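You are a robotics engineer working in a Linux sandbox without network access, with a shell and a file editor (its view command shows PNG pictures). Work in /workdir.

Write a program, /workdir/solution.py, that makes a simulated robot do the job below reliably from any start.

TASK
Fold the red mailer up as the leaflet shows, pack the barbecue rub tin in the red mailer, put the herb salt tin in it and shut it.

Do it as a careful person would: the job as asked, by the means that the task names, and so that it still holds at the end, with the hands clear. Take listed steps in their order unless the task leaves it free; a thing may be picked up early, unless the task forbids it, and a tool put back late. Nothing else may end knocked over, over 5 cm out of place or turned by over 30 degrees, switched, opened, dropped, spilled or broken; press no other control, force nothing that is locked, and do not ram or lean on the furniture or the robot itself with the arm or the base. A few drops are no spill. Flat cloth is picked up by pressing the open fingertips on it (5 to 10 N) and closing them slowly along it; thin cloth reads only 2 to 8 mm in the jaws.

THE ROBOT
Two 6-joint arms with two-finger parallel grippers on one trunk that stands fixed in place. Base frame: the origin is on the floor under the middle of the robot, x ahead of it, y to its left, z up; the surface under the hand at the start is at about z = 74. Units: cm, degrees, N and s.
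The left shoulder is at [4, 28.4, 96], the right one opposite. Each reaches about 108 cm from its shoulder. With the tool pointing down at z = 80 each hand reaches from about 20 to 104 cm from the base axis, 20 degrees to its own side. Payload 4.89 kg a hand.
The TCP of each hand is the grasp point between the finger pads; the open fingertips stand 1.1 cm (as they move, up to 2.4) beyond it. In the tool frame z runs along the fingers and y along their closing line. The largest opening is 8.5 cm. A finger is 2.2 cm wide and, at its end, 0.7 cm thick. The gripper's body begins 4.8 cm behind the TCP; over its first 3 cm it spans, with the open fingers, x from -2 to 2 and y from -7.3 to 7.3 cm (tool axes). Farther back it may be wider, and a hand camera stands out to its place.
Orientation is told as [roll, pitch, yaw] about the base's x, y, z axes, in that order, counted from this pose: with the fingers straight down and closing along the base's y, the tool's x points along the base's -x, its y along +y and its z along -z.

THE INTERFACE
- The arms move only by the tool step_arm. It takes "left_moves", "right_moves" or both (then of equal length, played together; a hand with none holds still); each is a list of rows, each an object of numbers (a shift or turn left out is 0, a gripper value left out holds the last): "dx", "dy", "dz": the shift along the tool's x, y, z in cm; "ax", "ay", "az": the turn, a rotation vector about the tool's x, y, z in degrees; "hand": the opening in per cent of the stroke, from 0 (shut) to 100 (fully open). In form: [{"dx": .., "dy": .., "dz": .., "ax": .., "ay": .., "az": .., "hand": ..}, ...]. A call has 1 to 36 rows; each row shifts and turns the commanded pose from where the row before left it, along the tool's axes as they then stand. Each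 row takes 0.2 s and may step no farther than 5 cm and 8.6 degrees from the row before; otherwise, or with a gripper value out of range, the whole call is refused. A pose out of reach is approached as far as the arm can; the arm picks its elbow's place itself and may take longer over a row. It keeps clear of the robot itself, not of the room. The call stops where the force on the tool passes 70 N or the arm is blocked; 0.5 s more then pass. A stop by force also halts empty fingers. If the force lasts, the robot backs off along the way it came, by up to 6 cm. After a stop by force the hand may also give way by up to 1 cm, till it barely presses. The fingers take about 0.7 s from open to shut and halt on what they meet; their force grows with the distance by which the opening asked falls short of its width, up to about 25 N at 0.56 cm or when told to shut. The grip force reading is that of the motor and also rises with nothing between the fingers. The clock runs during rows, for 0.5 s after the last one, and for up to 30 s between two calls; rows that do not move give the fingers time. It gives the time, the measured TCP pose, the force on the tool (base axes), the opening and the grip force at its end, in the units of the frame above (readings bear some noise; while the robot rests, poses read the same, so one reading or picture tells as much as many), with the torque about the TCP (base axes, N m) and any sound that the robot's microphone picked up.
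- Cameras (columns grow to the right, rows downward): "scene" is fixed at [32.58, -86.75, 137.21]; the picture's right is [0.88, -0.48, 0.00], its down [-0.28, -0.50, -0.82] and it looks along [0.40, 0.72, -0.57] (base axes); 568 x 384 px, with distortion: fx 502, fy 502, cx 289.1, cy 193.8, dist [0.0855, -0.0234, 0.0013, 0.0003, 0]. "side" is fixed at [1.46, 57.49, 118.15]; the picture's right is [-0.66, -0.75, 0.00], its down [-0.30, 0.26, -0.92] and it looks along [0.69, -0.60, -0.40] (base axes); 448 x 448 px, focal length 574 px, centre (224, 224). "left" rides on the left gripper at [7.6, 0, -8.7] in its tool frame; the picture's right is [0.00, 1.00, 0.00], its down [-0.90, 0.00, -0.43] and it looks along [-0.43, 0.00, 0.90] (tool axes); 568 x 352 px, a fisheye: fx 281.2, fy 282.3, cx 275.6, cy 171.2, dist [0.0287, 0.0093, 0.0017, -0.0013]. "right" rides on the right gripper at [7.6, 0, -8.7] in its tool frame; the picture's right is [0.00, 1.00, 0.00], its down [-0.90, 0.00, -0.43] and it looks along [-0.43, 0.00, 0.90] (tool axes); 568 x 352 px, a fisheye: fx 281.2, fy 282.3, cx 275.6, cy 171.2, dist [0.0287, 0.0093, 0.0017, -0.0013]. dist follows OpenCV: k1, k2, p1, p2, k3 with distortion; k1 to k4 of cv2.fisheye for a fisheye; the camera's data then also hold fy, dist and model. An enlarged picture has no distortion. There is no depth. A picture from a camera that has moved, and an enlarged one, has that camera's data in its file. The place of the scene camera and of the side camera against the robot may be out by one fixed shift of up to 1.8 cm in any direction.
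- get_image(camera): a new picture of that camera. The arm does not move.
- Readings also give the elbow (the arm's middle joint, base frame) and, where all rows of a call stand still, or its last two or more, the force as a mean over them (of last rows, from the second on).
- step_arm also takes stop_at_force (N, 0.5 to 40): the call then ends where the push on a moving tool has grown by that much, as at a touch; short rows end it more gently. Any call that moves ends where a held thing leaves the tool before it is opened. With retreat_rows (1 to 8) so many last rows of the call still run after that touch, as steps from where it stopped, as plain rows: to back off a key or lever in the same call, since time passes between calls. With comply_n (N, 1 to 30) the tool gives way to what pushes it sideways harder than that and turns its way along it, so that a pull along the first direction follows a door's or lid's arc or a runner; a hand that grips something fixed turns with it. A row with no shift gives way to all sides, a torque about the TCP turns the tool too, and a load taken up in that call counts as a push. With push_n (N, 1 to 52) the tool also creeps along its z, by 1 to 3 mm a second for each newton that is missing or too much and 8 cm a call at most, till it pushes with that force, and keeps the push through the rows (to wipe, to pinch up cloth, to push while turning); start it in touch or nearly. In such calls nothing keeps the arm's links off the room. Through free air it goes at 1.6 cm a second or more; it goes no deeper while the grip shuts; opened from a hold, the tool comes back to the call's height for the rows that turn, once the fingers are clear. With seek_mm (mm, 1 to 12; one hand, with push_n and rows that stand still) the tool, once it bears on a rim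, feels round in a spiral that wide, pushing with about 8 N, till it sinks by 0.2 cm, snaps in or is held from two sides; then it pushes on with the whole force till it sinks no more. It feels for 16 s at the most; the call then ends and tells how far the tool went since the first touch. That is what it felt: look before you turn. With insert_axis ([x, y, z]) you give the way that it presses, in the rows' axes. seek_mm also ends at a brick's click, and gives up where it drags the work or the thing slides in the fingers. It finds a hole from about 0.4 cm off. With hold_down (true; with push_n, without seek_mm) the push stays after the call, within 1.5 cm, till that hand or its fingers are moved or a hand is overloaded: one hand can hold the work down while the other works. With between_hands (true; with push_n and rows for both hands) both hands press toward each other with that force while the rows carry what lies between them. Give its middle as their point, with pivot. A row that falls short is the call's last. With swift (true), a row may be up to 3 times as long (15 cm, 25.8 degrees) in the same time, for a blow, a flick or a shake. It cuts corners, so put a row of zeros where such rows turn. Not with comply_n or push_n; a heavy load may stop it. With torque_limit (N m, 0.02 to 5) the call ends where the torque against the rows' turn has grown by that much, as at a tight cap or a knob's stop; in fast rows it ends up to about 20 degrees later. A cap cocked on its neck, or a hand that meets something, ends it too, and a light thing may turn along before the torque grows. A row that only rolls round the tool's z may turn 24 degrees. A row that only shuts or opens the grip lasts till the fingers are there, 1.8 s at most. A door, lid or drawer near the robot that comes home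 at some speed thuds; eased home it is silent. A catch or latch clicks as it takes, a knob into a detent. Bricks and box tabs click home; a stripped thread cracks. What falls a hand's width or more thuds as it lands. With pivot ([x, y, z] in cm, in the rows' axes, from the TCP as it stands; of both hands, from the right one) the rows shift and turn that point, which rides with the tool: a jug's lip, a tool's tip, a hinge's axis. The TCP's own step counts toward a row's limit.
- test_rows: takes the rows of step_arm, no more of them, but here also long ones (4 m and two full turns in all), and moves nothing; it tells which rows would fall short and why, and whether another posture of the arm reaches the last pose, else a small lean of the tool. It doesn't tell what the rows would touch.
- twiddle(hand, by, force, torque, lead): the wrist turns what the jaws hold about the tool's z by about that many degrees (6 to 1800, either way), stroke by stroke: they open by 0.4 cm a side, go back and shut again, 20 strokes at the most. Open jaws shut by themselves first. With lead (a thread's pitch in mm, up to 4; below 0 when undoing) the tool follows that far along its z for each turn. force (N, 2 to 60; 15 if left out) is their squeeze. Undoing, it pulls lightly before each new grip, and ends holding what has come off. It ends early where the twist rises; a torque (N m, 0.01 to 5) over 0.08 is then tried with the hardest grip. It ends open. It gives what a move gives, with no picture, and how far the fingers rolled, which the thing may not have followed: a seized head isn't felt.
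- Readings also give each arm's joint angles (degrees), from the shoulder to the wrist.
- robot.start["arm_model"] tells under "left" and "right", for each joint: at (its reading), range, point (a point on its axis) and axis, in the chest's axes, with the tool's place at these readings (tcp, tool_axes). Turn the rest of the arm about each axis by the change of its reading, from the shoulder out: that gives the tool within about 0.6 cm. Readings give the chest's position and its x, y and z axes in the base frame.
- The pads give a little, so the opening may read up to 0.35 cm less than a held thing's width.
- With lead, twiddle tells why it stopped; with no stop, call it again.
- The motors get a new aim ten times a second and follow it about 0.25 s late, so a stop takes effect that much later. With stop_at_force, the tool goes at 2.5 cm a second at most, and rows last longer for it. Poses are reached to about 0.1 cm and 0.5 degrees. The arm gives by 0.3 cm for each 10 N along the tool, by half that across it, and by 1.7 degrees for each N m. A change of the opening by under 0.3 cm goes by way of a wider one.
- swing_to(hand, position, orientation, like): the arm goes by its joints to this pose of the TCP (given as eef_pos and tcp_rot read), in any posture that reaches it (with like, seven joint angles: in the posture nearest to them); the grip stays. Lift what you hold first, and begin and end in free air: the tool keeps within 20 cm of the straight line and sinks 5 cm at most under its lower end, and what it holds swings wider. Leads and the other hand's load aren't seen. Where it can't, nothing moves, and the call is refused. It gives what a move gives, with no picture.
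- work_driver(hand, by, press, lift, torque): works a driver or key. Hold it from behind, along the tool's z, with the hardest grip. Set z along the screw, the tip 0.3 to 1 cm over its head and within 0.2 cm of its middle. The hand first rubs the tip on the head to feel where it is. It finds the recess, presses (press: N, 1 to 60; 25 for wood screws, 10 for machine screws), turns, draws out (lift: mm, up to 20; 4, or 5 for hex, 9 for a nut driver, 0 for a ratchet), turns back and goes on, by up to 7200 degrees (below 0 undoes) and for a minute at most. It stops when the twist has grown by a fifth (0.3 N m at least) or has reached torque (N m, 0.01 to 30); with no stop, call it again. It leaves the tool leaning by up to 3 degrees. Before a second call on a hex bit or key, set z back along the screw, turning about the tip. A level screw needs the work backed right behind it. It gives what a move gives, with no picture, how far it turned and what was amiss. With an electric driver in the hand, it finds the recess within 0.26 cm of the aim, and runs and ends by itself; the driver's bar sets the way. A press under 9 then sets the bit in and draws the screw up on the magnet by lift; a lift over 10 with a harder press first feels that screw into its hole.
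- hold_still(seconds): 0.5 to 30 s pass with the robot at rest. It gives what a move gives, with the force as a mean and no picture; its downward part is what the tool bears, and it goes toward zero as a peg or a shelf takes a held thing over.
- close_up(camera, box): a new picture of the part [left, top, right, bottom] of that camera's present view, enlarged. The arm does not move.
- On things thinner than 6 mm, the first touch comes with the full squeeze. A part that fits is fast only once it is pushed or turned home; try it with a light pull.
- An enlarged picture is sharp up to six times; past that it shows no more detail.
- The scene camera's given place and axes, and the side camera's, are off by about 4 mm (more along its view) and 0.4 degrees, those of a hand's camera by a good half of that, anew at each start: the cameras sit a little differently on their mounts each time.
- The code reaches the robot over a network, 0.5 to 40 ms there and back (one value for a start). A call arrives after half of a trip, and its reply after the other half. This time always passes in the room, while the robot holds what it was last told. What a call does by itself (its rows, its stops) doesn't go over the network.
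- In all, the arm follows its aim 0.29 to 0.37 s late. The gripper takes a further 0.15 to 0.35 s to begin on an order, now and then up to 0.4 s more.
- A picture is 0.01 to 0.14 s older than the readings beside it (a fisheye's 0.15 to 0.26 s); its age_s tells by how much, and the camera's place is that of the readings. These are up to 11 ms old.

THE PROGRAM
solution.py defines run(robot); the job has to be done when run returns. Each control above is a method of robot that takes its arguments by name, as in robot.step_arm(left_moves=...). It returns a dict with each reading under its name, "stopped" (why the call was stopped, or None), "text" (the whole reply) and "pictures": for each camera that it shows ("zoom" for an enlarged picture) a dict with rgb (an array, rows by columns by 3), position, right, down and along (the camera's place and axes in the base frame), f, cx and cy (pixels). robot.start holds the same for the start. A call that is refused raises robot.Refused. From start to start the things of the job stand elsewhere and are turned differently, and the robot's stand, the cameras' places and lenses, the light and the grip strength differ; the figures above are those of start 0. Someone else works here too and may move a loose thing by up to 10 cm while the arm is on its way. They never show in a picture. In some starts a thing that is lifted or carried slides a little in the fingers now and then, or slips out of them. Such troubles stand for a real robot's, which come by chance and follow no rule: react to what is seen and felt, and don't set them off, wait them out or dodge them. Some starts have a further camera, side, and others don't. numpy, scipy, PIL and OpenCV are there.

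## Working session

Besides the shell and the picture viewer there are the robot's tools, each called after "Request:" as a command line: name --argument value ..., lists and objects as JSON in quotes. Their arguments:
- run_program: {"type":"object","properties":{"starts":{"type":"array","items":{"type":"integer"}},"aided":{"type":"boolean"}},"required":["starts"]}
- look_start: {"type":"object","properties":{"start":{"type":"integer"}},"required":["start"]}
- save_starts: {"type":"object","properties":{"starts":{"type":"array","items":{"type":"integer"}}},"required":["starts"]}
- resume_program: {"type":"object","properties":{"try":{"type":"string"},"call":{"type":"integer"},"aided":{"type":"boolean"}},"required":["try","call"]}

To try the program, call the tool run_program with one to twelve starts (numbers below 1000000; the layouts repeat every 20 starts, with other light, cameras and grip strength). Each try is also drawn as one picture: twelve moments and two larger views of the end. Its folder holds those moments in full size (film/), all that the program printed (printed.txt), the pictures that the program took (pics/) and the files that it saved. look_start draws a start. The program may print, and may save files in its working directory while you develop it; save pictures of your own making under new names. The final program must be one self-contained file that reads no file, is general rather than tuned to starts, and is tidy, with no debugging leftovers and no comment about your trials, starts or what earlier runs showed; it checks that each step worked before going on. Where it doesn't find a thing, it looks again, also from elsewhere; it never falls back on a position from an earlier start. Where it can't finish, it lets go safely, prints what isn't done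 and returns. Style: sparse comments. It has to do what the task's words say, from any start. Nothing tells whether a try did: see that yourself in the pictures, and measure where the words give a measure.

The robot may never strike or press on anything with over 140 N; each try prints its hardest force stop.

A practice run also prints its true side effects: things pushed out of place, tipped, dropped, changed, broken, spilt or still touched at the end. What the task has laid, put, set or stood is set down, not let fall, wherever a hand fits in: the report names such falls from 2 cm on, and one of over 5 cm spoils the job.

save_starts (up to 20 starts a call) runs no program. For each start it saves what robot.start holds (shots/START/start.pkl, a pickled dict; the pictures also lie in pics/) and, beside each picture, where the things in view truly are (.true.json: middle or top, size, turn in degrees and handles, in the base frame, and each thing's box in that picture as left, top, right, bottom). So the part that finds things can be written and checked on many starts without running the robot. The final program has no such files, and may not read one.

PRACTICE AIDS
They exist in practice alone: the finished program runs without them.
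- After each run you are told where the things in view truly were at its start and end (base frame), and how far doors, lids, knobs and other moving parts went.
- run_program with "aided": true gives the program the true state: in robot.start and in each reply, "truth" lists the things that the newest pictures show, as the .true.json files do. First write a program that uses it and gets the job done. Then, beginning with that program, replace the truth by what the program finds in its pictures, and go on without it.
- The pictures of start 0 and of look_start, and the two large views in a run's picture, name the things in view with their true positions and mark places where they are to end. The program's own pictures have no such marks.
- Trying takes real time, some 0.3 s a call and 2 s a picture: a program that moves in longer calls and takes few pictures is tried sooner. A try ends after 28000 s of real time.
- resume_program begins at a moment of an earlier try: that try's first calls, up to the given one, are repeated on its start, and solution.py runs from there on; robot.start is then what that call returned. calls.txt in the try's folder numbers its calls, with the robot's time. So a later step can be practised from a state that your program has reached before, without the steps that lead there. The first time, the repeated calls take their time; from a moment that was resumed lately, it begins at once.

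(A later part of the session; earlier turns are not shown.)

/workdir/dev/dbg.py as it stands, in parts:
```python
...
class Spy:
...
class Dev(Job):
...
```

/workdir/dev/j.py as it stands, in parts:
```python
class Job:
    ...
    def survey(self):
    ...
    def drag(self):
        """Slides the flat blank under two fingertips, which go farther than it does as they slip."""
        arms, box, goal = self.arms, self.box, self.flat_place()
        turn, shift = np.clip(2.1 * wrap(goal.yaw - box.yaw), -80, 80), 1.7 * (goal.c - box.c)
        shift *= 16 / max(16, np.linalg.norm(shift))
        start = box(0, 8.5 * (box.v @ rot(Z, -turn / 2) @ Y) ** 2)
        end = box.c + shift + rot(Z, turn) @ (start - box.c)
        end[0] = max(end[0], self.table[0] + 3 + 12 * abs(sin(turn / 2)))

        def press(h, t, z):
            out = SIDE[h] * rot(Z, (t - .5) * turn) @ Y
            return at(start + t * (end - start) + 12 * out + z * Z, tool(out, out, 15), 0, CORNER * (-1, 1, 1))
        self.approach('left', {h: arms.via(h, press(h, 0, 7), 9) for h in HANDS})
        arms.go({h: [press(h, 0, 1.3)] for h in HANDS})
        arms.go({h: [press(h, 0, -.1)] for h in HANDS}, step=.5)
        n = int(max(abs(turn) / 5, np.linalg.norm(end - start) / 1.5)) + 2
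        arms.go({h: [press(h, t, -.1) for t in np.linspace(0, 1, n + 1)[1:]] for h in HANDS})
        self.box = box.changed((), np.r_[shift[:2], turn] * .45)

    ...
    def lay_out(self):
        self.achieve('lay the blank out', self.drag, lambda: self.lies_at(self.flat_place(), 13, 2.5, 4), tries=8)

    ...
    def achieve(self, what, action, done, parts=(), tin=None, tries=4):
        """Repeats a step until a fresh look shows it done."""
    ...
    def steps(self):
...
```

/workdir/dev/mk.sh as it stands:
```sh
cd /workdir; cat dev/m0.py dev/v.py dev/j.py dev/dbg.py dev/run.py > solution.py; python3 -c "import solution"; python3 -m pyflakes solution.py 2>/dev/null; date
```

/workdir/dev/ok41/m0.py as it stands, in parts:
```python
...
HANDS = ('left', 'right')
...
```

Request:
run_program --starts '[40,41,46,48,51,54,55,57]' --aided true

```text
start 40: the program ran to its end; ended at 671 s after 310 calls; force stops 0; side effects: none; picture: runs/042_start40/film.png
truly, at the start (base frame, cm): red mailer middle [63.5, -1.7, 74.1], turned 67.0 degrees; barbecue rub tin middle [73.7, 25.8, 74.9], turned 17.0 degrees; red mailer inside top [63.1, -1.6, 74.3], turned 67.0 degrees; herb salt tin middle [64.8, -34.4, 74.9], turned 94.0 degrees; red mailer left inner wall middle [55.5, -20.5, 74.1], turned to 0.0 degrees (shut 90.0, open 0.0); red mailer left wall top middle [56.9, -17.4, 74.1], turned to 0.0 degrees (shut 90.0, open 0.0); red mailer left outer wall middle [58.2, -14.2, 74.1], turned to -0.0 degrees (shut 90.0, open 0.0); red mailer left front ear middle [66.6, -16.6, 74.1], turned to -0.0 degrees (shut 90.0, open 0.0); red mailer right lid wing middle [51.9, 15.7, 74.1], turned to 0.0 degrees (shut 90.0, open 0.0); red mailer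 right back ear middle [60.3, 13.2, 74.1], turned to 0.0 degrees (shut 90.0, open 0.0); red mailer left back ear middle [50.6, -9.9, 74.1], turned to 0.0 degrees (shut 90.0, open 0.0); red mailer lid middle [47.4, 5.1, 74.1], turned to -0.0 degrees (shut 90.0, open 0.0); red mailer back wall middle [55.3, 1.7, 74.1], turned to -0.0 degrees (shut 90.0, open 0.0); red mailer tuck flap middle [39.8, 8.3, 74.1], turned to -0.0 degrees (shut 90.0, open 0.0); red mailer right outer wall middle [68.7, 10.7, 74.1], turned to -0.0 degrees (shut 90.0, open 0.0); red mailer right wall top middle [70.1, 13.9, 74.1], turned to 0.0 degrees (shut 90.0, open 0.0)
truly, at the end (base frame, cm): red mailer middle [59.0, 0.1, 74.1], turned -89.0 degrees; barbecue rub tin middle [59.1, 5.4, 75.2], turned 2.0 degrees; red mailer inside top [59.4, 0.1, 74.3], turned -89.0 degrees; herb salt tin middle [58.9, -2.6, 75.2], turned -178.0 degrees; red mailer left wall top middle [58.9, 10.1, 80.5], turned to 82.0 degrees (shut 90.0, open 0.0); red mailer right wall top middle [59.2, -10.0, 80.5], turned to 84.6 degrees (shut 90.0, open 0.0); red mailer left outer wall middle [58.8, 10.4, 77.3], turned to 89.6 degrees (shut 90.0, open 0.0); red mailer left back ear middle [61.9, 10.1, 77.1], turned to 89.5 degrees (shut 90.0, open 0.0); red mailer left lid wing middle [58.9, 9.3, 78.1], turned to 89.0 degrees (shut 90.0, open 0.0); red mailer left inner wall middle [58.9, 9.7, 77.4], turned to 97.2 degrees (shut 90.0, open 0.0); red mailer right outer wall middle [59.2, -10.3, 77.3], turned to 89.6 degrees (shut 90.0, open 0.0); red mailer right back ear middle [62.3, -9.9, 77.1], turned to 89.5 degrees (shut 90.0, open 0.0); red mailer right lid wing middle [59.2, -9.2, 78.1], turned to 89.0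 degrees (shut 90.0, open 0.0); red mailer right inner wall middle [59.2, -9.6, 77.4], turned to 94.8 degrees (shut 90.0, open 0.0); red mailer left front ear middle [55.6, 10.0, 77.2], turned to 89.5 degrees (shut 90.0, open 0.0); red mailer right front ear middle [56.0, -10.0, 77.2], turned to 89.5 degrees (shut 90.0, open 0.0)
truly, parts that move: red mailer left inner wall turns from 90 (shut) to 0 (open) degrees: 0 at the start, 0 to 108 on the way, 97.2 at the end; red mailer left wall top turns from 90 (shut) to 0 (open) degrees: 0 at the start, 0 to 99.4 on the way, 82 at the end; red mailer left outer wall turns from 90 (shut) to 0 (open) degrees: -0 at the start, -0.1 to 90.4 on the way, 89.6 at the end; red mailer left front ear turns from 90 (shut) to 0 (open) degrees: -0 at the start, -49.7 to 152.4 on the way, 89.5 at the end; red mailer right lid wing turns from 90 (shut) to 0 (open) degrees: 0 at the start, -0.3 to 149.2 on the way, 89 at the end; red mailer right back ear turns from 90 (shut) to 0 (open) degrees: 0 at the start, -19.3 to 152.2 on the way, 89.5 at the end; red mailer left back ear turns from 90 (shut) to 0 (open) degrees: 0 at the start, -19.3 to 152.6 on the way, 89.5 at the end; red mailer lid turns from 90 (shut) to 0 (open) degrees: -0 at the start, -47.3 to 89.5 on the way, 89.5 at the end
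Both tins are packed and the mailer is shut.

start 41: the program ran to its end; ended at 632 s after 303 calls; force stops 0; side effects: none; picture: runs/042_start41/film.png
truly, at the start (base frame, cm): red mailer middle [69.5, -5.8, 74.1], turned -174.0 degrees; barbecue rub tin middle [65.2, 28.7, 74.9], turned -157.0 degrees; red mailer inside top [69.5, -6.2, 74.3], turned -174.0 degrees; herb salt tin middle [78.8, -40.3, 74.9], turned 120.0 degrees; red mailer front wall middle [68.6, 3.0, 74.1], turned to 0.0 degrees (shut 90.0, open 0.0); red mailer right front ear middle [56.1, 1.5, 74.1], turned to -0.0 degrees (shut 90.0, open 0.0); red mailer left front ear middle [81.0, 4.1, 74.1], turned to -0.0 degrees (shut 90.0, open 0.0)
truly, at the end (base frame, cm): red mailer middle [58.1, 0.2, 74.1], turned -91.0 degrees; barbecue rub tin middle [58.3, 5.6, 75.2], turned -180.0 degrees; red mailer inside top [58.5, 0.2, 74.3], turned -91.0 degrees; herb salt tin middle [58.0, -2.4, 75.2], turned 179.0 degrees; red mailer left wall top middle [58.3, 10.2, 80.5], turned to 88.1 degrees (shut 90.0, open 0.0); red mailer right wall top middle [57.8, -9.8, 80.5], turned to 86.4 degrees (shut 90.0, open 0.0); red mailer left outer wall middle [58.3, 10.5, 77.3], turned to 89.6 degrees (shut 90.0, open 0.0); red mailer right outer wall middle [57.8, -10.2, 77.3], turned to 89.6 degrees (shut 90.0, open 0.0); red mailer left back ear middle [61.4, 10.1, 77.1], turned to 89.5 degrees (shut 90.0, open 0.0); red mailer right back ear middle [60.9, -9.9, 77.1], turned to 89.5 degrees (shut 90.0, open 0.0); red mailer left lid wing middle [58.4, 9.4, 78.0], turned to 89.0 degrees (shut 90.0, open 0.0); red mailer left inner wall middle [58.3, 9.8, 77.4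], turned to 91.2 degrees (shut 90.0, open 0.0); red mailer right lid wing middle [57.9, -9.1, 78.0], turned to 89.0 degrees (shut 90.0, open 0.0); red mailer right inner wall middle [57.8, -9.5, 77.4], turned to 92.9 degrees (shut 90.0, open 0.0); red mailer left front ear middle [55.1, 10.3, 77.2], turned to 89.5 degrees (shut 90.0, open 0.0); red mailer right front ear middle [54.6, -9.7, 77.2], turned to 89.5 degrees (shut 90.0, open 0.0)
truly, parts that move: red mailer front wall turns from 90 (shut) to 0 (open) degrees: 0 at the start, 0 to 150.6 on the way, 88.3 at the end; red mailer right front ear turns from 90 (shut) to 0 (open) degrees: -0 at the start, -43.1 to 152 on the way, 89.5 at the end; red mailer left front ear turns from 90 (shut) to 0 (open) degrees: -0 at the start, -43.1 to 152.5 on the way, 89.5 at the end; red mailer right lid wing turns from 90 (shut) to 0 (open) degrees: 0 at the start, 0 to 147.6 on the way, 89 at the end; red mailer right back ear turns from 90 (shut) to 0 (open) degrees: 0 at the start, -25.9 to 151.8 on the way, 89.5 at the end; red mailer lid turns from 90 (shut) to 0 (open) degrees: -0 at the start, -48.8 to 90.1 on the way, 90.1 at the end; red mailer back wall turns from 90 (shut) to 0 (open) degrees: -0 at the start, -0.2 to 145.8 on the way, 91.2 at the end; red mailer tuck flap turns from 90 (shut) to 0 (open) degrees: -0 at the start, -23.2 to 113.7 on the way, 89.5 at the end
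Both tins are packed and the mailer is shut.

start 46: the program ran to its end; ended at 636 s after 295 calls; force stops 0; side effects: none; picture: runs/042_start46/film.png
truly, at the start (base frame, cm): red mailer middle [76.0, -17.8, 74.1], turned 38.0 degrees; barbecue rub tin middle [67.6, 15.7, 74.9], turned 169.0 degrees; red mailer inside top [75.8, -17.5, 74.3], turned 38.0 degrees; herb salt tin middle [60.1, -42.5, 74.9], turned -59.0 degrees; red mailer tuck flap middle [60.3, 2.6, 74.1], turned to -0.0 degrees (shut 90.0, open 0.0); red mailer lid middle [65.4, -4.0, 74.1], turned to -0.0 degrees (shut 90.0, open 0.0); red mailer left front ear middle [71.4, -32.3, 74.1], turned to -0.0 degrees (shut 90.0, open 0.0); red mailer left inner wall middle [59.9, -30.3, 74.1], turned to 0.0 degrees (shut 90.0, open 0.0); red mailer left lid wing middle [56.2, -11.0, 74.1], turned to 0.0 degrees (shut 90.0, open 0.0); red mailer left wall top middle [62.6, -28.2, 74.1], turned to 0.0 degrees (shut 90.0, open 0.0); red mailer right lid wing middle [74.5, 3.1, 74.1], turned to 0.0 degrees (shut 90.0, open 0.0); red mailer left outer wall middle [65.3, -26.0, 74.1], turned to -0.0 degrees (shut 90.0, open 0.0); red mailer back wall middle [70.7, -10.8, 74.1], turned to -0.0 degrees (shut 90.0, open 0.0); red mailer front wall middle [81.4, -24.8, 74.1], turned to 0.0 degrees (shut 90.0, open 0.0); red mailer left back ear middle [60.8, -18.6, 74.1], turned to 0.0 degrees (shut 90.0, open 0.0); red mailer right back ear middle [80.6, -3.3, 74.1], turned to 0.0 degrees (shut 90.0, open 0.0)
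truly, at the end (base frame, cm): red mailer middle [61.6, -0.8, 74.1], turned -91.0 degrees; barbecue rub tin middle [61.8, 4.5, 75.2], turned 180.0 degrees; red mailer inside top [62.0, -0.8, 74.3], turned -91.0 degrees; herb salt tin middle [61.4, -3.6, 75.2], turned -1.0 degrees; red mailer left wall top middle [61.7, 9.2, 80.5], turned to 85.7 degrees (shut 90.0, open 0.0); red mailer right wall top middle [61.5, -10.9, 80.5], turned to 87.1 degrees (shut 90.0, open 0.0); red mailer left outer wall middle [61.7, 9.5, 77.3], turned to 89.6 degrees (shut 90.0, open 0.0); red mailer left back ear middle [64.8, 9.1, 77.1], turned to 89.5 degrees (shut 90.0, open 0.0); red mailer right outer wall middle [61.5, -11.2, 77.3], turned to 89.6 degrees (shut 90.0, open 0.0); red mailer left lid wing middle [61.7, 8.4, 78.0], turned to 89.0 degrees (shut 90.0, open 0.0); red mailer right back ear middle [64.6, -10.9, 77.1], turned to 89.5 degrees (shut 90.0, open 0.0); red mailer left inner wall middle [61.7, 8.8, 77.4], turned to 93.7 degrees (shut 90.0, open 0.0); red mailer right lid wing middle [61.5, -10.1, 78.0], turned to 89.0 degrees (shut 90.0, open 0.0); red mailer right inner wall middle [61.5, -10.5, 77.4], turned to 92.3 degrees (shut 90.0, open 0.0); red mailer left front ear middle [58.4, 9.2, 77.2], turned to 89.5 degrees (shut 90.0, open 0.0); red mailer right front ear middle [58.3, -10.8, 77.2], turned to 89.5 degrees (shut 90.0, open 0.0)
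truly, parts that move: red mailer tuck flap turns from 90 (shut) to 0 (open) degrees: -0 at the start, -22.3 to 110.3 on the way, 89.5 at the end; red mailer lid turns from 90 (shut) to 0 (open) degrees: -0 at the start, -47.8 to 90.1 on the way, 90.1 at the end; red mailer left front ear turns from 90 (shut) to 0 (open) degrees: -0 at the start, -48.5 to 152.6 on the way, 89.5 at the end; red mailer left inner wall turns from 90 (shut) to 0 (open) degrees: 0 at the start, 0 to 109.8 on the way, 93.7 at the end; red mailer left lid wing turns from 90 (shut) to 0 (open) degrees: 0 at the start, -0.2 to 145.6 on the way, 89 at the end; red mailer left wall top turns from 90 (shut) to 0 (open) degrees: 0 at the start, 0 to 99.3 on the way, 85.7 at the end; red mailer right lid wing turns from 90 (shut) to 0 (open) degrees: 0 at the start, -0.3 to 147.2 on the way, 89 at the end; red mailer left outer wall turns from 90 (shut) to 0 (open) degrees: -0 at the start, -0.1 to 90.4 on the way, 89.6 at the end
Both tins are packed and the mailer is shut.

start 48: the program ran to its end; ended at 659 s after 311 calls; force stops 0; side effects: none; picture: runs/042_start48/film.png
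truly, at the start (base frame, cm): red mailer middle [61.3, 6.5, 74.1], turned -104.0 degrees; barbecue rub tin middle [77.1, 29.3, 74.9], turned -129.0 degrees; red mailer inside top [61.7, 6.4, 74.3], turned -104.0 degrees; herb salt tin middle [83.6, -24.1, 74.9], turned 41.0 degrees; red mailer right inner wall middle [56.5, -13.4, 74.1], turned to 0.0 degrees (shut 90.0, open 0.0); red mailer right wall top middle [57.3, -10.0, 74.1], turned to 0.0 degrees (shut 90.0, open 0.0); red mailer right back ear middle [66.8, -7.7, 74.1], turned to 0.0 degrees (shut 90.0, open 0.0); red mailer right outer wall middle [58.1, -6.6, 74.1], turned to -0.0 degrees (shut 90.0, open 0.0); red mailer left front ear middle [55.8, 20.7, 74.1], turned to -0.0 degrees (shut 90.0, open 0.0); red mailer left wall top middle [65.3, 23.0, 74.1], turned to 0.0 degrees (shut 90.0, open 0.0); red mailer left outer wall middle [64.4, 19.6, 74.1], turned to -0.0 degrees (shut 90.0, open 0.0); red mailer right lid wing middle [75.6, -8.8, 74.1], turned to 0.0 degrees (shut 90.0, open 0.0); red mailer left inner wall middle [66.1, 26.3, 74.1], turned to 0.0 degrees (shut 90.0, open 0.0); red mailer right front ear middle [49.9, -3.6, 74.1], turned to -0.0 degrees (shut 90.0, open 0.0); red mailer left back ear middle [72.6, 16.6, 74.1], turned to 0.0 degrees (shut 90.0, open 0.0); red mailer back wall middle [69.8, 4.4, 74.1], turned to -0.0 degrees (shut 90.0, open 0.0)
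truly, at the end (base frame, cm): red mailer middle [58.1, 0.2, 74.1], turned -91.0 degrees; barbecue rub tin middle [58.3, 5.6, 75.2], turned 180.0 degrees; red mailer inside top [58.5, 0.2, 74.3], turned -91.0 degrees; herb salt tin middle [58.2, -2.5, 75.2], turned -1.0 degrees; red mailer left wall top middle [58.3, 10.2, 80.5], turned to 86.5 degrees (shut 90.0, open 0.0); red mailer right wall top middle [57.8, -9.8, 80.5], turned to 87.3 degrees (shut 90.0, open 0.0); red mailer left outer wall middle [58.3, 10.5, 77.3], turned to 89.6 degrees (shut 90.0, open 0.0); red mailer left back ear middle [61.4, 10.1, 77.1], turned to 89.5 degrees (shut 90.0, open 0.0); red mailer left lid wing middle [58.4, 9.4, 77.9], turned to 89.0 degrees (shut 90.0, open 0.0); red mailer right outer wall middle [57.8, -10.2, 77.3], turned to 89.6 degrees (shut 90.0, open 0.0); red mailer left inner wall middle [58.3, 9.8, 77.4], turned to 92.8 degrees (shut 90.0, open 0.0); red mailer right back ear middle [60.9, -9.9, 77.1], turned to 89.5 degrees (shut 90.0, open 0.0); red mailer left front ear middle [55.1, 10.3, 77.2], turned to 89.5 degrees (shut 90.0, open 0.0); red mailer right lid wing middle [57.9, -9.1, 77.9], turned to 89.0 degrees (shut 90.0, open 0.0); red mailer right inner wall middle [57.8, -9.5, 77.4], turned to 92.1 degrees (shut 90.0, open 0.0); red mailer right front ear middle [54.6, -9.7, 77.2], turned to 89.5 degrees (shut 90.0, open 0.0)
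truly, parts that move: red mailer right inner wall turns from 90 (shut) to 0 (open) degrees: 0 at the start, 0 to 109 on the way, 92.1 at the end; red mailer right wall top turns from 90 (shut) to 0 (open) degrees: 0 at the start, 0 to 99.3 on the way, 87.3 at the end; red mailer right back ear turns from 90 (shut) to 0 (open) degrees: 0 at the start, -21.9 to 152.1 on the way, 89.5 at the end; red mailer right outer wall turns from 90 (shut) to 0 (open) degrees: -0 at the start, -0.1 to 90.4 on the way, 89.6 at the end; red mailer left front ear turns from 90 (shut) to 0 (open) degrees: -0 at the start, -56 to 152.4 on the way, 89.5 at the end; red mailer left wall top turns from 90 (shut) to 0 (open) degrees: 0 at the start, 0 to 99.3 on the way, 86.5 at the end; red mailer left outer wall turns from 90 (shut) to 0 (open) degrees: -0 at the start, -0.1 to 90.4 on the way, 89.6 at the end; red mailer right lid wing turns from 90 (shut) to 0 (open) degrees: 0 at the start, -0.5 to 148.5 on the way, 89 at the end
Both tins are packed and the mailer is shut.

start 51: the program ran to its end; ended at 657 s after 317 calls; force stops 0; side effects: none; picture: runs/042_start51/film.png
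truly, at the start (base frame, cm): red mailer middle [65.9, 5.4, 74.1], turned 129.0 degrees; barbecue rub tin middle [78.7, 39.1, 74.9], turned -121.0 degrees; red mailer inside top [65.6, 5.2, 74.3], turned 129.0 degrees; herb salt tin middle [65.9, -23.6, 74.9], turned -55.0 degrees; red mailer right inner wall middle [53.2, 21.4, 74.1], turned to 0.0 degrees (shut 90.0, open 0.0); red mailer right wall top middle [55.3, 18.7, 74.1], turned to 0.0 degrees (shut 90.0, open 0.0); red mailer right outer wall middle [57.5, 16.0, 74.1], turned to -0.0 degrees (shut 90.0, open 0.0); red mailer right front ear middle [64.9, 20.6, 74.1], turned to -0.0 degrees (shut 90.0, open 0.0); red mailer left lid wing middle [59.5, -14.5, 74.1], turned to 0.0 degrees (shut 90.0, open 0.0); red mailer right back ear middle [51.4, 9.8, 74.1], turned to 0.0 degrees (shut 90.0, open 0.0); red mailer lid middle [52.3, -5.5, 74.1], turned to -0.0 degrees (shut 90.0, open 0.0); red mailer tuck flap middle [45.9, -10.6, 74.1], turned to -0.0 degrees (shut 90.0, open 0.0); red mailer left back ear middle [67.0, -9.7, 74.1], turned to 0.0 degrees (shut 90.0, open 0.0); red mailer back wall middle [59.1, -0.1, 74.1], turned to -0.0 degrees (shut 90.0, open 0.0); red mailer front wall middle [72.8, 10.9, 74.1], turned to 0.0 degrees (shut 90.0, open 0.0); red mailer right lid wing middle [45.1, 3.5, 74.1], turned to 0.0 degrees (shut 90.0, open 0.0)
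truly, at the end (base frame, cm): red mailer middle [57.8, 1.2, 74.1], turned -89.0 degrees; barbecue rub tin middle [57.7, 6.7, 75.2], turned -177.0 degrees; red mailer inside top [58.2, 1.2, 74.3], turned -89.0 degrees; herb salt tin middle [57.5, -1.5, 75.2], turned 2.0 degrees; red mailer right wall top middle [58.0, -8.8, 80.5], turned to 87.6 degrees (shut 90.0, open 0.0); red mailer left wall top middle [57.6, 11.2, 80.5], turned to 88.0 degrees (shut 90.0, open 0.0); red mailer right outer wall middle [58.0, -9.1, 77.3], turned to 89.6 degrees (shut 90.0, open 0.0); red mailer left outer wall middle [57.6, 11.6, 77.3], turned to 89.6 degrees (shut 90.0, open 0.0); red mailer right back ear middle [61.1, -8.7, 77.1], turned to 89.5 degrees (shut 90.0, open 0.0); red mailer left back ear middle [60.7, 11.3, 77.1], turned to 89.5 degrees (shut 90.0, open 0.0); red mailer right lid wing middle [58.0, -8.0, 78.0], turned to 89.0 degrees (shut 90.0, open 0.0); red mailer right inner wall middle [58.0, -8.4, 77.4], turned to 91.7 degrees (shut 90.0, open 0.0); red mailer left lid wing middle [57.7, 10.5, 78.0], turned to 89.0 degrees (shut 90.0, open 0.0); red mailer left inner wall middle [57.6, 10.9, 77.4], turned to 91.4 degrees (shut 90.0, open 0.0); red mailer right front ear middle [54.8, -8.9, 77.2], turned to 89.5 degrees (shut 90.0, open 0.0); red mailer left front ear middle [54.4, 11.2, 77.2], turned to 89.5 degrees (shut 90.0, open 0.0)
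truly, parts that move: red mailer right inner wall turns from 90 (shut) to 0 (open) degrees: 0 at the start, 0 to 110.7 on the way, 91.7 at the end; red mailer right wall top turns from 90 (shut) to 0 (open) degrees: 0 at the start, 0 to 99.4 on the way, 87.6 at the end; red mailer right outer wall turns from 90 (shut) to 0 (open) degrees: -0 at the start, -0.1 to 90.4 on the way, 89.6 at the end; red mailer right front ear turns from 90 (shut) to 0 (open) degrees: -0 at the start, -45.2 to 152.4 on the way, 89.5 at the end; red mailer left lid wing turns from 90 (shut) to 0 (open) degrees: 0 at the start, 0 to 145.7 on the way, 89 at the end; red mailer right back ear turns from 90 (shut) to 0 (open) degrees: 0 at the start, -13 to 151.7 on the way, 89.5 at the end; red mailer lid turns from 90 (shut) to 0 (open) degrees: -0 at the start, -44.3 to 90 on the way, 90 at the end; red mailer tuck flap turns from 90 (shut) to 0 (open) degrees: -0 at the start, -32 to 106.3 on the way, 89.5 at the end
Both tins are packed and the mailer is shut.

start 54: the program ran to its end; ended at 650 s after 307 calls; force stops 1, the hardest at 70 N; side effects: none; picture: runs/042_start54/film.png
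truly, at the start (base frame, cm): red mailer middle [58.7, 15.0, 74.1], turned -155.0 degrees; barbecue rub tin middle [59.3, 34.0, 74.9], turned -34.0 degrees; red mailer inside top [58.9, 14.7, 74.3], turned -155.0 degrees; herb salt tin middle [64.5, -27.6, 74.9], turned -111.0 degrees; red mailer left front ear middle [66.4, 28.1, 74.1], turned to -0.0 degrees (shut 90.0, open 0.0); red mailer front wall middle [55.0, 23.0, 74.1], turned to 0.0 degrees (shut 90.0, open 0.0); red mailer left outer wall middle [70.9, 20.7, 74.1], turned to -0.0 degrees (shut 90.0, open 0.0); red mailer left wall top middle [74.1, 22.2, 74.1], turned to 0.0 degrees (shut 90.0, open 0.0); red mailer left inner wall middle [77.2, 23.6, 74.1], turned to 0.0 degrees (shut 90.0, open 0.0); red mailer right front ear middle [43.7, 17.6, 74.1], turned to -0.0 degrees (shut 90.0, open 0.0); red mailer right lid wing middle [55.6, -5.7, 74.1], turned to 0.0 degrees (shut 90.0, open 0.0); red mailer tuck flap middle [69.5, -8.3, 74.1], turned to -0.0 degrees (shut 90.0, open 0.0); red mailer left back ear middle [73.7, 12.4, 74.1], turned to 0.0 degrees (shut 90.0, open 0.0); red mailer lid middle [66.0, -0.8, 74.1], turned to -0.0 degrees (shut 90.0, open 0.0); red mailer right outer wall middle [46.5, 9.3, 74.1], turned to -0.0 degrees (shut 90.0, open 0.0); red mailer back wall middle [62.4, 7.0, 74.1], turned to -0.0 degrees (shut 90.0, open 0.0)
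truly, at the end (base frame, cm): red mailer middle [58.6, 0.8, 74.1], turned -91.0 degrees; barbecue rub tin middle [59.0, 6.3, 75.2], turned 0.0 degrees; red mailer inside top [59.0, 0.8, 74.3], turned -91.0 degrees; herb salt tin middle [58.7, -1.7, 75.2], turned 180.0 degrees; red mailer left wall top middle [58.7, 10.8, 80.5], turned to 87.9 degrees (shut 90.0, open 0.0); red mailer right wall top middle [58.5, -9.2, 80.5], turned to 85.1 degrees (shut 90.0, open 0.0); red mailer left outer wall middle [58.7, 11.2, 77.3], turned to 89.6 degrees (shut 90.0, open 0.0); red mailer right outer wall middle [58.5, -9.5, 77.3], turned to 89.6 degrees (shut 90.0, open 0.0); red mailer left back ear middle [61.8, 10.8, 77.1], turned to 89.5 degrees (shut 90.0, open 0.0); red mailer right back ear middle [61.6, -9.2, 77.1], turned to 89.5 degrees (shut 90.0, open 0.0); red mailer left lid wing middle [58.8, 10.1, 78.0], turned to 89.0 degrees (shut 90.0, open 0.0); red mailer left inner wall middle [58.7, 10.5, 77.4], turned to 91.5 degrees (shut 90.0, open 0.0); red mailer right lid wing middle [58.6, -8.4, 78.0], turned to 89.0 degrees (shut 90.0, open 0.0); red mailer right inner wall middle [58.6, -8.8, 77.4], turned to 94.2 degrees (shut 90.0, open 0.0); red mailer left front ear middle [55.5, 10.9, 77.2], turned to 89.5 degrees (shut 90.0, open 0.0); red mailer right front ear middle [55.3, -9.2, 77.2], turned to 89.5 degrees (shut 90.0, open 0.0)
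truly, parts that move: red mailer left front ear turns from 90 (shut) to 0 (open) degrees: -0 at the start, -44.6 to 152.2 on the way, 89.5 at the end; red mailer front wall turns from 90 (shut) to 0 (open) degrees: 0 at the start, 0 to 151 on the way, 88.4 at the end; red mailer left outer wall turns from 90 (shut) to 0 (open) degrees: -0 at the start, -0.1 to 90.4 on the way, 89.6 at the end; red mailer left wall top turns from 90 (shut) to 0 (open) degrees: 0 at the start, 0 to 99.2 on the way, 87.9 at the end; red mailer left inner wall turns from 90 (shut) to 0 (open) degrees: 0 at the start, 0 to 108 on the way, 91.5 at the end; red mailer right front ear turns from 90 (shut) to 0 (open) degrees: -0 at the start, -44.6 to 151.9 on the way, 89.5 at the end; red mailer right lid wing turns from 90 (shut) to 0 (open) degrees: 0 at the start, -0.5 to 146.5 on the way, 89 at the end; red mailer tuck flap turns from 90 (shut) to 0 (open) degrees: -0 at the start, -22.5 to 113.7 on the way, 89.3 at the end
Both tins are packed and the mailer is shut.

start 55: the program ran to its end; ended at 648 s after 301 calls; force stops 0; side effects: none; picture: runs/042_start55/film.png
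truly, at the start (base frame, cm): red mailer middle [57.6, 13.2, 74.1], turned -52.0 degrees; barbecue rub tin middle [72.4, 50.3, 74.9], turned 1.0 degrees; red mailer inside top [57.9, 13.5, 74.3], turned -52.0 degrees; herb salt tin middle [66.0, -36.6, 74.9], turned -179.0 degrees; red mailer left lid wing middle [64.2, 33.1, 74.1], turned to 0.0 degrees (shut 90.0, open 0.0); red mailer left back ear middle [56.7, 28.4, 74.1], turned to 0.0 degrees (shut 90.0, open 0.0); red mailer lid middle [71.3, 24.0, 74.1], turned to -0.0 degrees (shut 90.0, open 0.0); red mailer tuck flap middle [77.8, 29.1, 74.1], turned to -0.0 degrees (shut 90.0, open 0.0); red mailer back wall middle [64.5, 18.7, 74.1], turned to -0.0 degrees (shut 90.0, open 0.0); red mailer right front ear middle [58.5, -1.9, 74.1], turned to -0.0 degrees (shut 90.0, open 0.0); red mailer left outer wall middle [49.2, 23.8, 74.1], turned to -0.0 degrees (shut 90.0, open 0.0); red mailer left wall top middle [47.1, 26.6, 74.1], turned to 0.0 degrees (shut 90.0, open 0.0); red mailer left inner wall middle [45.0, 29.3, 74.1], turned to 0.0 degrees (shut 90.0, open 0.0); red mailer right lid wing middle [78.4, 15.0, 74.1], turned to 0.0 degrees (shut 90.0, open 0.0); red mailer right inner wall middle [70.2, -2.8, 74.1], turned to 0.0 degrees (shut 90.0, open 0.0); red mailer right wall top middle [68.1, -0.1, 74.1], turned to 0.0 degrees (shut 90.0, open 0.0)
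truly, at the end (base frame, cm): red mailer middle [57.7, 0.4, 74.1], turned -91.0 degrees; barbecue rub tin middle [58.2, 6.0, 75.2], turned -2.0 degrees; red mailer inside top [58.1, 0.4, 74.3], turned -91.0 degrees; herb salt tin middle [57.7, -2.0, 75.2], turned 179.0 degrees; red mailer left wall top middle [57.9, 10.4, 80.4], turned to 92.5 degrees (shut 90.0, open 0.0); red mailer right wall top middle [57.5, -9.7, 80.5], turned to 86.0 degrees (shut 90.0, open 0.0); red mailer left outer wall middle [57.9, 10.7, 77.3], turned to 89.6 degrees (shut 90.0, open 0.0); red mailer left back ear middle [60.9, 10.3, 77.1], turned to 89.5 degrees (shut 90.0, open 0.0); red mailer left lid wing middle [57.9, 9.6, 78.0], turned to 89.0 degrees (shut 90.0, open 0.0); red mailer right outer wall middle [57.5, -10.0, 77.3], turned to 89.6 degrees (shut 90.0, open 0.0); red mailer left inner wall middle [57.9, 10.0, 77.3], turned to 86.9 degrees (shut 90.0, open 0.0); red mailer right back ear middle [60.6, -9.7, 77.1], turned to 89.5 degrees (shut 90.0, open 0.0); red mailer right lid wing middle [57.5, -8.9, 78.0], turned to 89.0 degrees (shut 90.0, open 0.0); red mailer left front ear middle [54.7, 10.4, 77.2], turned to 89.5 degrees (shut 90.0, open 0.0); red mailer right inner wall middle [57.5, -9.3, 77.4], turned to 93.3 degrees (shut 90.0, open 0.0); red mailer right front ear middle [54.3, -9.6, 77.2], turned to 89.5 degrees (shut 90.0, open 0.0)
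truly, parts that move: red mailer left lid wing turns from 90 (shut) to 0 (open) degrees: 0 at the start, 0 to 146 on the way, 89 at the end; red mailer left back ear turns from 90 (shut) to 0 (open) degrees: 0 at the start, -17.7 to 151.9 on the way, 89.5 at the end; red mailer lid turns from 90 (shut) to 0 (open) degrees: -0 at the start, -46.9 to 89.9 on the way, 89.9 at the end; red mailer tuck flap turns from 90 (shut) to 0 (open) degrees: -0 at the start, -27.9 to 111.1 on the way, 89.8 at the end; red mailer back wall turns from 90 (shut) to 0 (open) degrees: -0 at the start, -0.1 to 142.8 on the way, 91.2 at the end; red mailer right front ear turns from 90 (shut) to 0 (open) degrees: -0 at the start, -42.2 to 152.8 on the way, 89.5 at the end; red mailer left outer wall turns from 90 (shut) to 0 (open) degrees: -0 at the start, -0.1 to 90.4 on the way, 89.6 at the end; red mailer left wall top turns from 90 (shut) to 0 (open) degrees: 0 at the start, -0.1 to 99.5 on the way, 92.5 at the end
Both tins are packed and the mailer is shut.

start 57: the program ran to its end; ended at 658 s after 323 calls; force stops 0; side effects: none; picture: runs/042_start57/film.png
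truly, at the start (base frame, cm): red mailer middle [55.4, -6.5, 74.1], turned -77.0 degrees; barbecue rub tin middle [55.9, 35.3, 74.9], turned 57.0 degrees; red mailer inside top [55.8, -6.4, 74.3], turned -77.0 degrees; herb salt tin middle [46.2, -33.1, 74.9], turned -4.0 degrees; red mailer left inner wall middle [50.8, 13.3, 74.1], turned to 0.0 degrees (shut 90.0, open 0.0); red mailer left wall top middle [51.6, 10.0, 74.1], turned to 0.0 degrees (shut 90.0, open 0.0); red mailer left back ear middle [61.0, 7.6, 74.1], turned to 0.0 degrees (shut 90.0, open 0.0); red mailer left outer wall middle [52.4, 6.6, 74.1], turned to -0.0 degrees (shut 90.0, open 0.0); red mailer left lid wing middle [69.9, 8.7, 74.1], turned to 0.0 degrees (shut 90.0, open 0.0); red mailer left front ear middle [44.2, 3.7, 74.1], turned to -0.0 degrees (shut 90.0, open 0.0); red mailer right inner wall middle [60.1, -26.4, 74.1], turned to 0.0 degrees (shut 90.0, open 0.0); red mailer right wall top middle [59.3, -23.1, 74.1], turned to 0.0 degrees (shut 90.0, open 0.0); red mailer back wall middle [64.0, -4.5, 74.1], turned to -0.0 degrees (shut 90.0, open 0.0); red mailer right outer wall middle [58.5, -19.7, 74.1], turned to -0.0 degrees (shut 90.0, open 0.0); red mailer lid middle [72.4, -2.6, 74.1], turned to -0.0 degrees (shut 90.0, open 0.0); red mailer right back ear middle [66.7, -16.7, 74.1], turned to 0.0 degrees (shut 90.0, open 0.0)
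truly, at the end (base frame, cm): red mailer middle [56.0, -0.6, 74.1], turned -90.0 degrees; barbecue rub tin middle [56.1, 4.5, 75.2], turned 1.0 degrees; red mailer inside top [56.4, -0.6, 74.3], turned -90.0 degrees; herb salt tin middle [55.8, -3.3, 75.2], turned 0.0 degrees; red mailer left wall top middle [56.0, 9.4, 80.5], turned to 87.3 degrees (shut 90.0, open 0.0); red mailer right wall top middle [56.0, -10.6, 80.5], turned to 86.6 degrees (shut 90.0, open 0.0); red mailer left outer wall middle [56.0, 9.7, 77.3], turned to 89.6 degrees (shut 90.0, open 0.0); red mailer left back ear middle [59.1, 9.4, 77.1], turned to 89.5 degrees (shut 90.0, open 0.0); red mailer right outer wall middle [56.0, -11.0, 77.3], turned to 89.6 degrees (shut 90.0, open 0.0); red mailer left lid wing middle [56.0, 8.6, 78.0], turned to 89.0 degrees (shut 90.0, open 0.0); red mailer right back ear middle [59.1, -10.6, 77.1], turned to 89.5 degrees (shut 90.0, open 0.0); red mailer left inner wall middle [56.0, 9.0, 77.4], turned to 92.1 degrees (shut 90.0, open 0.0); red mailer right lid wing middle [56.1, -9.9, 78.0], turned to 89.0 degrees (shut 90.0, open 0.0); red mailer right inner wall middle [56.0, -10.3, 77.4], turned to 92.8 degrees (shut 90.0, open 0.0); red mailer left front ear middle [52.8, 9.4, 77.2], turned to 89.5 degrees (shut 90.0, open 0.0); red mailer right front ear middle [52.8, -10.6, 77.2], turned to 89.5 degrees (shut 90.0, open 0.0)
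truly, parts that move: red mailer left inner wall turns from 90 (shut) to 0 (open) degrees: 0 at the start, 0 to 109.4 on the way, 92.1 at the end; red mailer left wall top turns from 90 (shut) to 0 (open) degrees: 0 at the start, 0 to 99.3 on the way, 87.3 at the end; red mailer left back ear turns from 90 (shut) to 0 (open) degrees: 0 at the start, -24 to 152.1 on the way, 89.5 at the end; red mailer left outer wall turns from 90 (shut) to 0 (open) degrees: -0 at the start, -0.3 to 90.4 on the way, 89.6 at the end; red mailer left lid wing turns from 90 (shut) to 0 (open) degrees: 0 at the start, 0 to 146.5 on the way, 89 at the end; red mailer left front ear turns from 90 (shut) to 0 (open) degrees: -0 at the start, -51.1 to 152.7 on the way, 89.5 at the end; red mailer right inner wall turns from 90 (shut) to 0 (open) degrees: 0 at the start, 0 to 107.1 on the way, 92.8 at the end; red mailer right wall top turns from 90 (shut) to 0 (open) degrees: 0 at the start, 0 to 99.3 on the way, 86.6 at the end
Both tins are packed and the mailer is shut.
```

```bash
cd /workdir; mkdir -p dev/ok42; cp dev/m0.py dev/v.py dev/j.py dev/ok42/; sh dev/sum.sh runs/042_* | cut -c1-150 | grep -v "left the tool"; for d in runs/042_*; do tail -1 $d/log.txt | cut -c1-112; done; grep -B6 -A3 "FAILED" runs/042_start54/log.txt | cut -c1-150
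```

```text
== runs/042_start40
      2 ## lay the blank out
max mis 0.025
== runs/042_start41
max mis 0.016
== runs/042_start46
      2 ## lay the blank out
max mis 0.006
== runs/042_start48
      2 ## lay the blank out
max mis 0.006
== runs/042_start51
      2 ## lay the blank out
max mis 0.014
== runs/042_start54
      1 ## move the herb salt tin aside
      1   ! 44 stopped in row 14 (left hand): the force on the tool passed its limit at 70 N (the readings are from after the stop); th
      1 ## FAILED Failed('stopped in row 14 (left hand): the force on the tool passed its limit at 70 N (the readings are from after the s
max mis 0.019
== runs/042_start55
      2 ## lay the blank out
max mis 0.033
== runs/042_start57
      2 ## lay the blank out
max mis 0.032
# 310 look 0.8s mis 0.006 [59.06 -0.31] -88.7 err [ 0.06 -0.41] 0.3 f=91(88) b=90(91) l=90(90) t=89(90) Lfe=90(9
# 303 look 0.7s mis 0.006 [58.06 -0.12] -91.5 err [-0.04 -0.33] -0.5 f=91(88) b=90(91) l=90(90) t=89(90) Lfe=90(
# 295 look 1.0s mis 0.006 [61.38 -1.31] -91.7 err [-0.23 -0.51] -0.7 f=91(88) b=90(91) l=90(90) t=89(90) Lfe=90(
# 311 look 1.0s mis 0.006 [57.94 -0.12] -91.7 err [-0.16 -0.33] -0.7 f=91(89) b=90(91) l=90(91) t=89(89) Lfe=90(
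# 317 look 0.7s mis 0.006 [57.62  0.94] -89.6 err [-0.17 -0.26] -0.6 f=91(88) b=90(91) l=90(90) t=89(90) Lfe=91(
# 307 look 0.9s mis 0.006 [58.62  0.69] -90.9 err [ 0.02 -0.11] 0.1 f=91(88) b=90(91) l=90(90) t=89(89) Lfe=90(9
# 301 look 1.3s mis 0.006 [57.5  0.5] -90.4 err [-0.2  0.1] 0.6 f=91(89) b=90(91) l=90(90) t=89(90) Lfe=90(90) L
# 323 look 1.0s mis 0.007 [55.75 -1.12] -88.9 err [-0.25 -0.53] 1.1 f=91(88) b=90(91) l=90(90) t=89(89) Lfe=90(9
# 12 tin herb [ 64.39 -27.58] 68 err [-0.11  0.02] -1
 13 17s pick:803<park:846   l0.03 r8.52
 14 18s pick:804<park:846   l0.03 r8.52
 15 21s pick:806<park:846   l0.03 r5.40
 16 24s carry:821<park:847   l0.03 r0.03
  ! 16 stopped in row 11 (right hand): the held thing left the tool; the commanded pose is now the measured one
## FAILED Failed('stopped in row 11 (right hand): the held thing left the tool; the commanded pose is now the measured one')
 17 26s withdraw:529<back_off:536   l0.03 r1.50
 18 27s withdraw:530<back_off:536   l0.03 r1.50
 19 30s views_from:437<overview:441   l8.52 r8.50
--
 40 62s approach:505<drag:565   l0.00 r0.00
# 41 moved? False 0.00 0.000
 42 63s drag:566<act:1081   l0.00 r0.00
 43 64s drag:567<act:1081   l0.00[-1  2  7] r0.00[-3 -1  9]
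 44 68s drag:569<act:1081 (56.8, 4.6, 177.0)  l0.00[0 2 4] r0.00
  ! 44 stopped in row 14 (left hand): the force on the tool passed its limit at 70 N (the readings are from after the stop); th
## FAILED Failed('stopped in row 14 (left hand): the force on the tool passed its limit at 70 N (the readings are from after the stop); the commanded 
 45 70s withdraw:529<back_off:536 (56.9, 4.5, 177.0)  l1.48 r0.00
 46 71s withdraw:530<back_off:536   l1.48 r0.00
 47 73s withdraw:529<back_off:536   l1.48 r1.50
```

```bash
cd /workdir; python3 - <<'E'
p='dev/j.py'; s=open(p).read()
s=s.replace("for t in np.linspace(0, 1, n + 1)[1:]] for h in HANDS})","for t in np.linspace(0, 1, n + 1)[1:]] for h in HANDS}, stop_at_force=25)")
open(p,'w').write(s)
E
cat > dev/run.py <<'E'


def run(robot):
    j = Dev(Spy(robot)); j.survey()
    for what, *step in list(j.steps())[:2]: j.achieve(what, *step)
    j.lay_out()
    print('laid', j.robot.last['t'])
E
sh dev/mk.sh; grep -B9 "FAILED" runs/037_start14/log.txt | cut -c1-150
```

```text
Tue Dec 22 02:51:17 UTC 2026
# 21 look 0.8s mis 0.001 [58.43 14.89] -154.9 err [-0.27 -0.11] 0.1 f=-4(0) t=4(-0)
## raise the front wall
## lay the blank out
 22 38s approach:494<drag:554   l0.00 r0.00
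# 23 moved? False 0.38 0.009
 24 40s drag:555<act:1058   l0.00 r0.00
 25 41s drag:556<act:1058   l0.00[-7  1 15] r0.00[-4  0 10]
 26 43s drag:558<act:1058 (57.5, 10.5, -171.0)  l0.00 r0.00[ 1 -1  3]
  ! 26 stopped in row 9 (left hand): the force on the tool passed its limit at 70 N (the readings are from after the stop); the
## FAILED Failed('stopped in row 9 (left hand): the force on the tool passed its limit at 70 N (the readings are from after the stop); the commanded p
```

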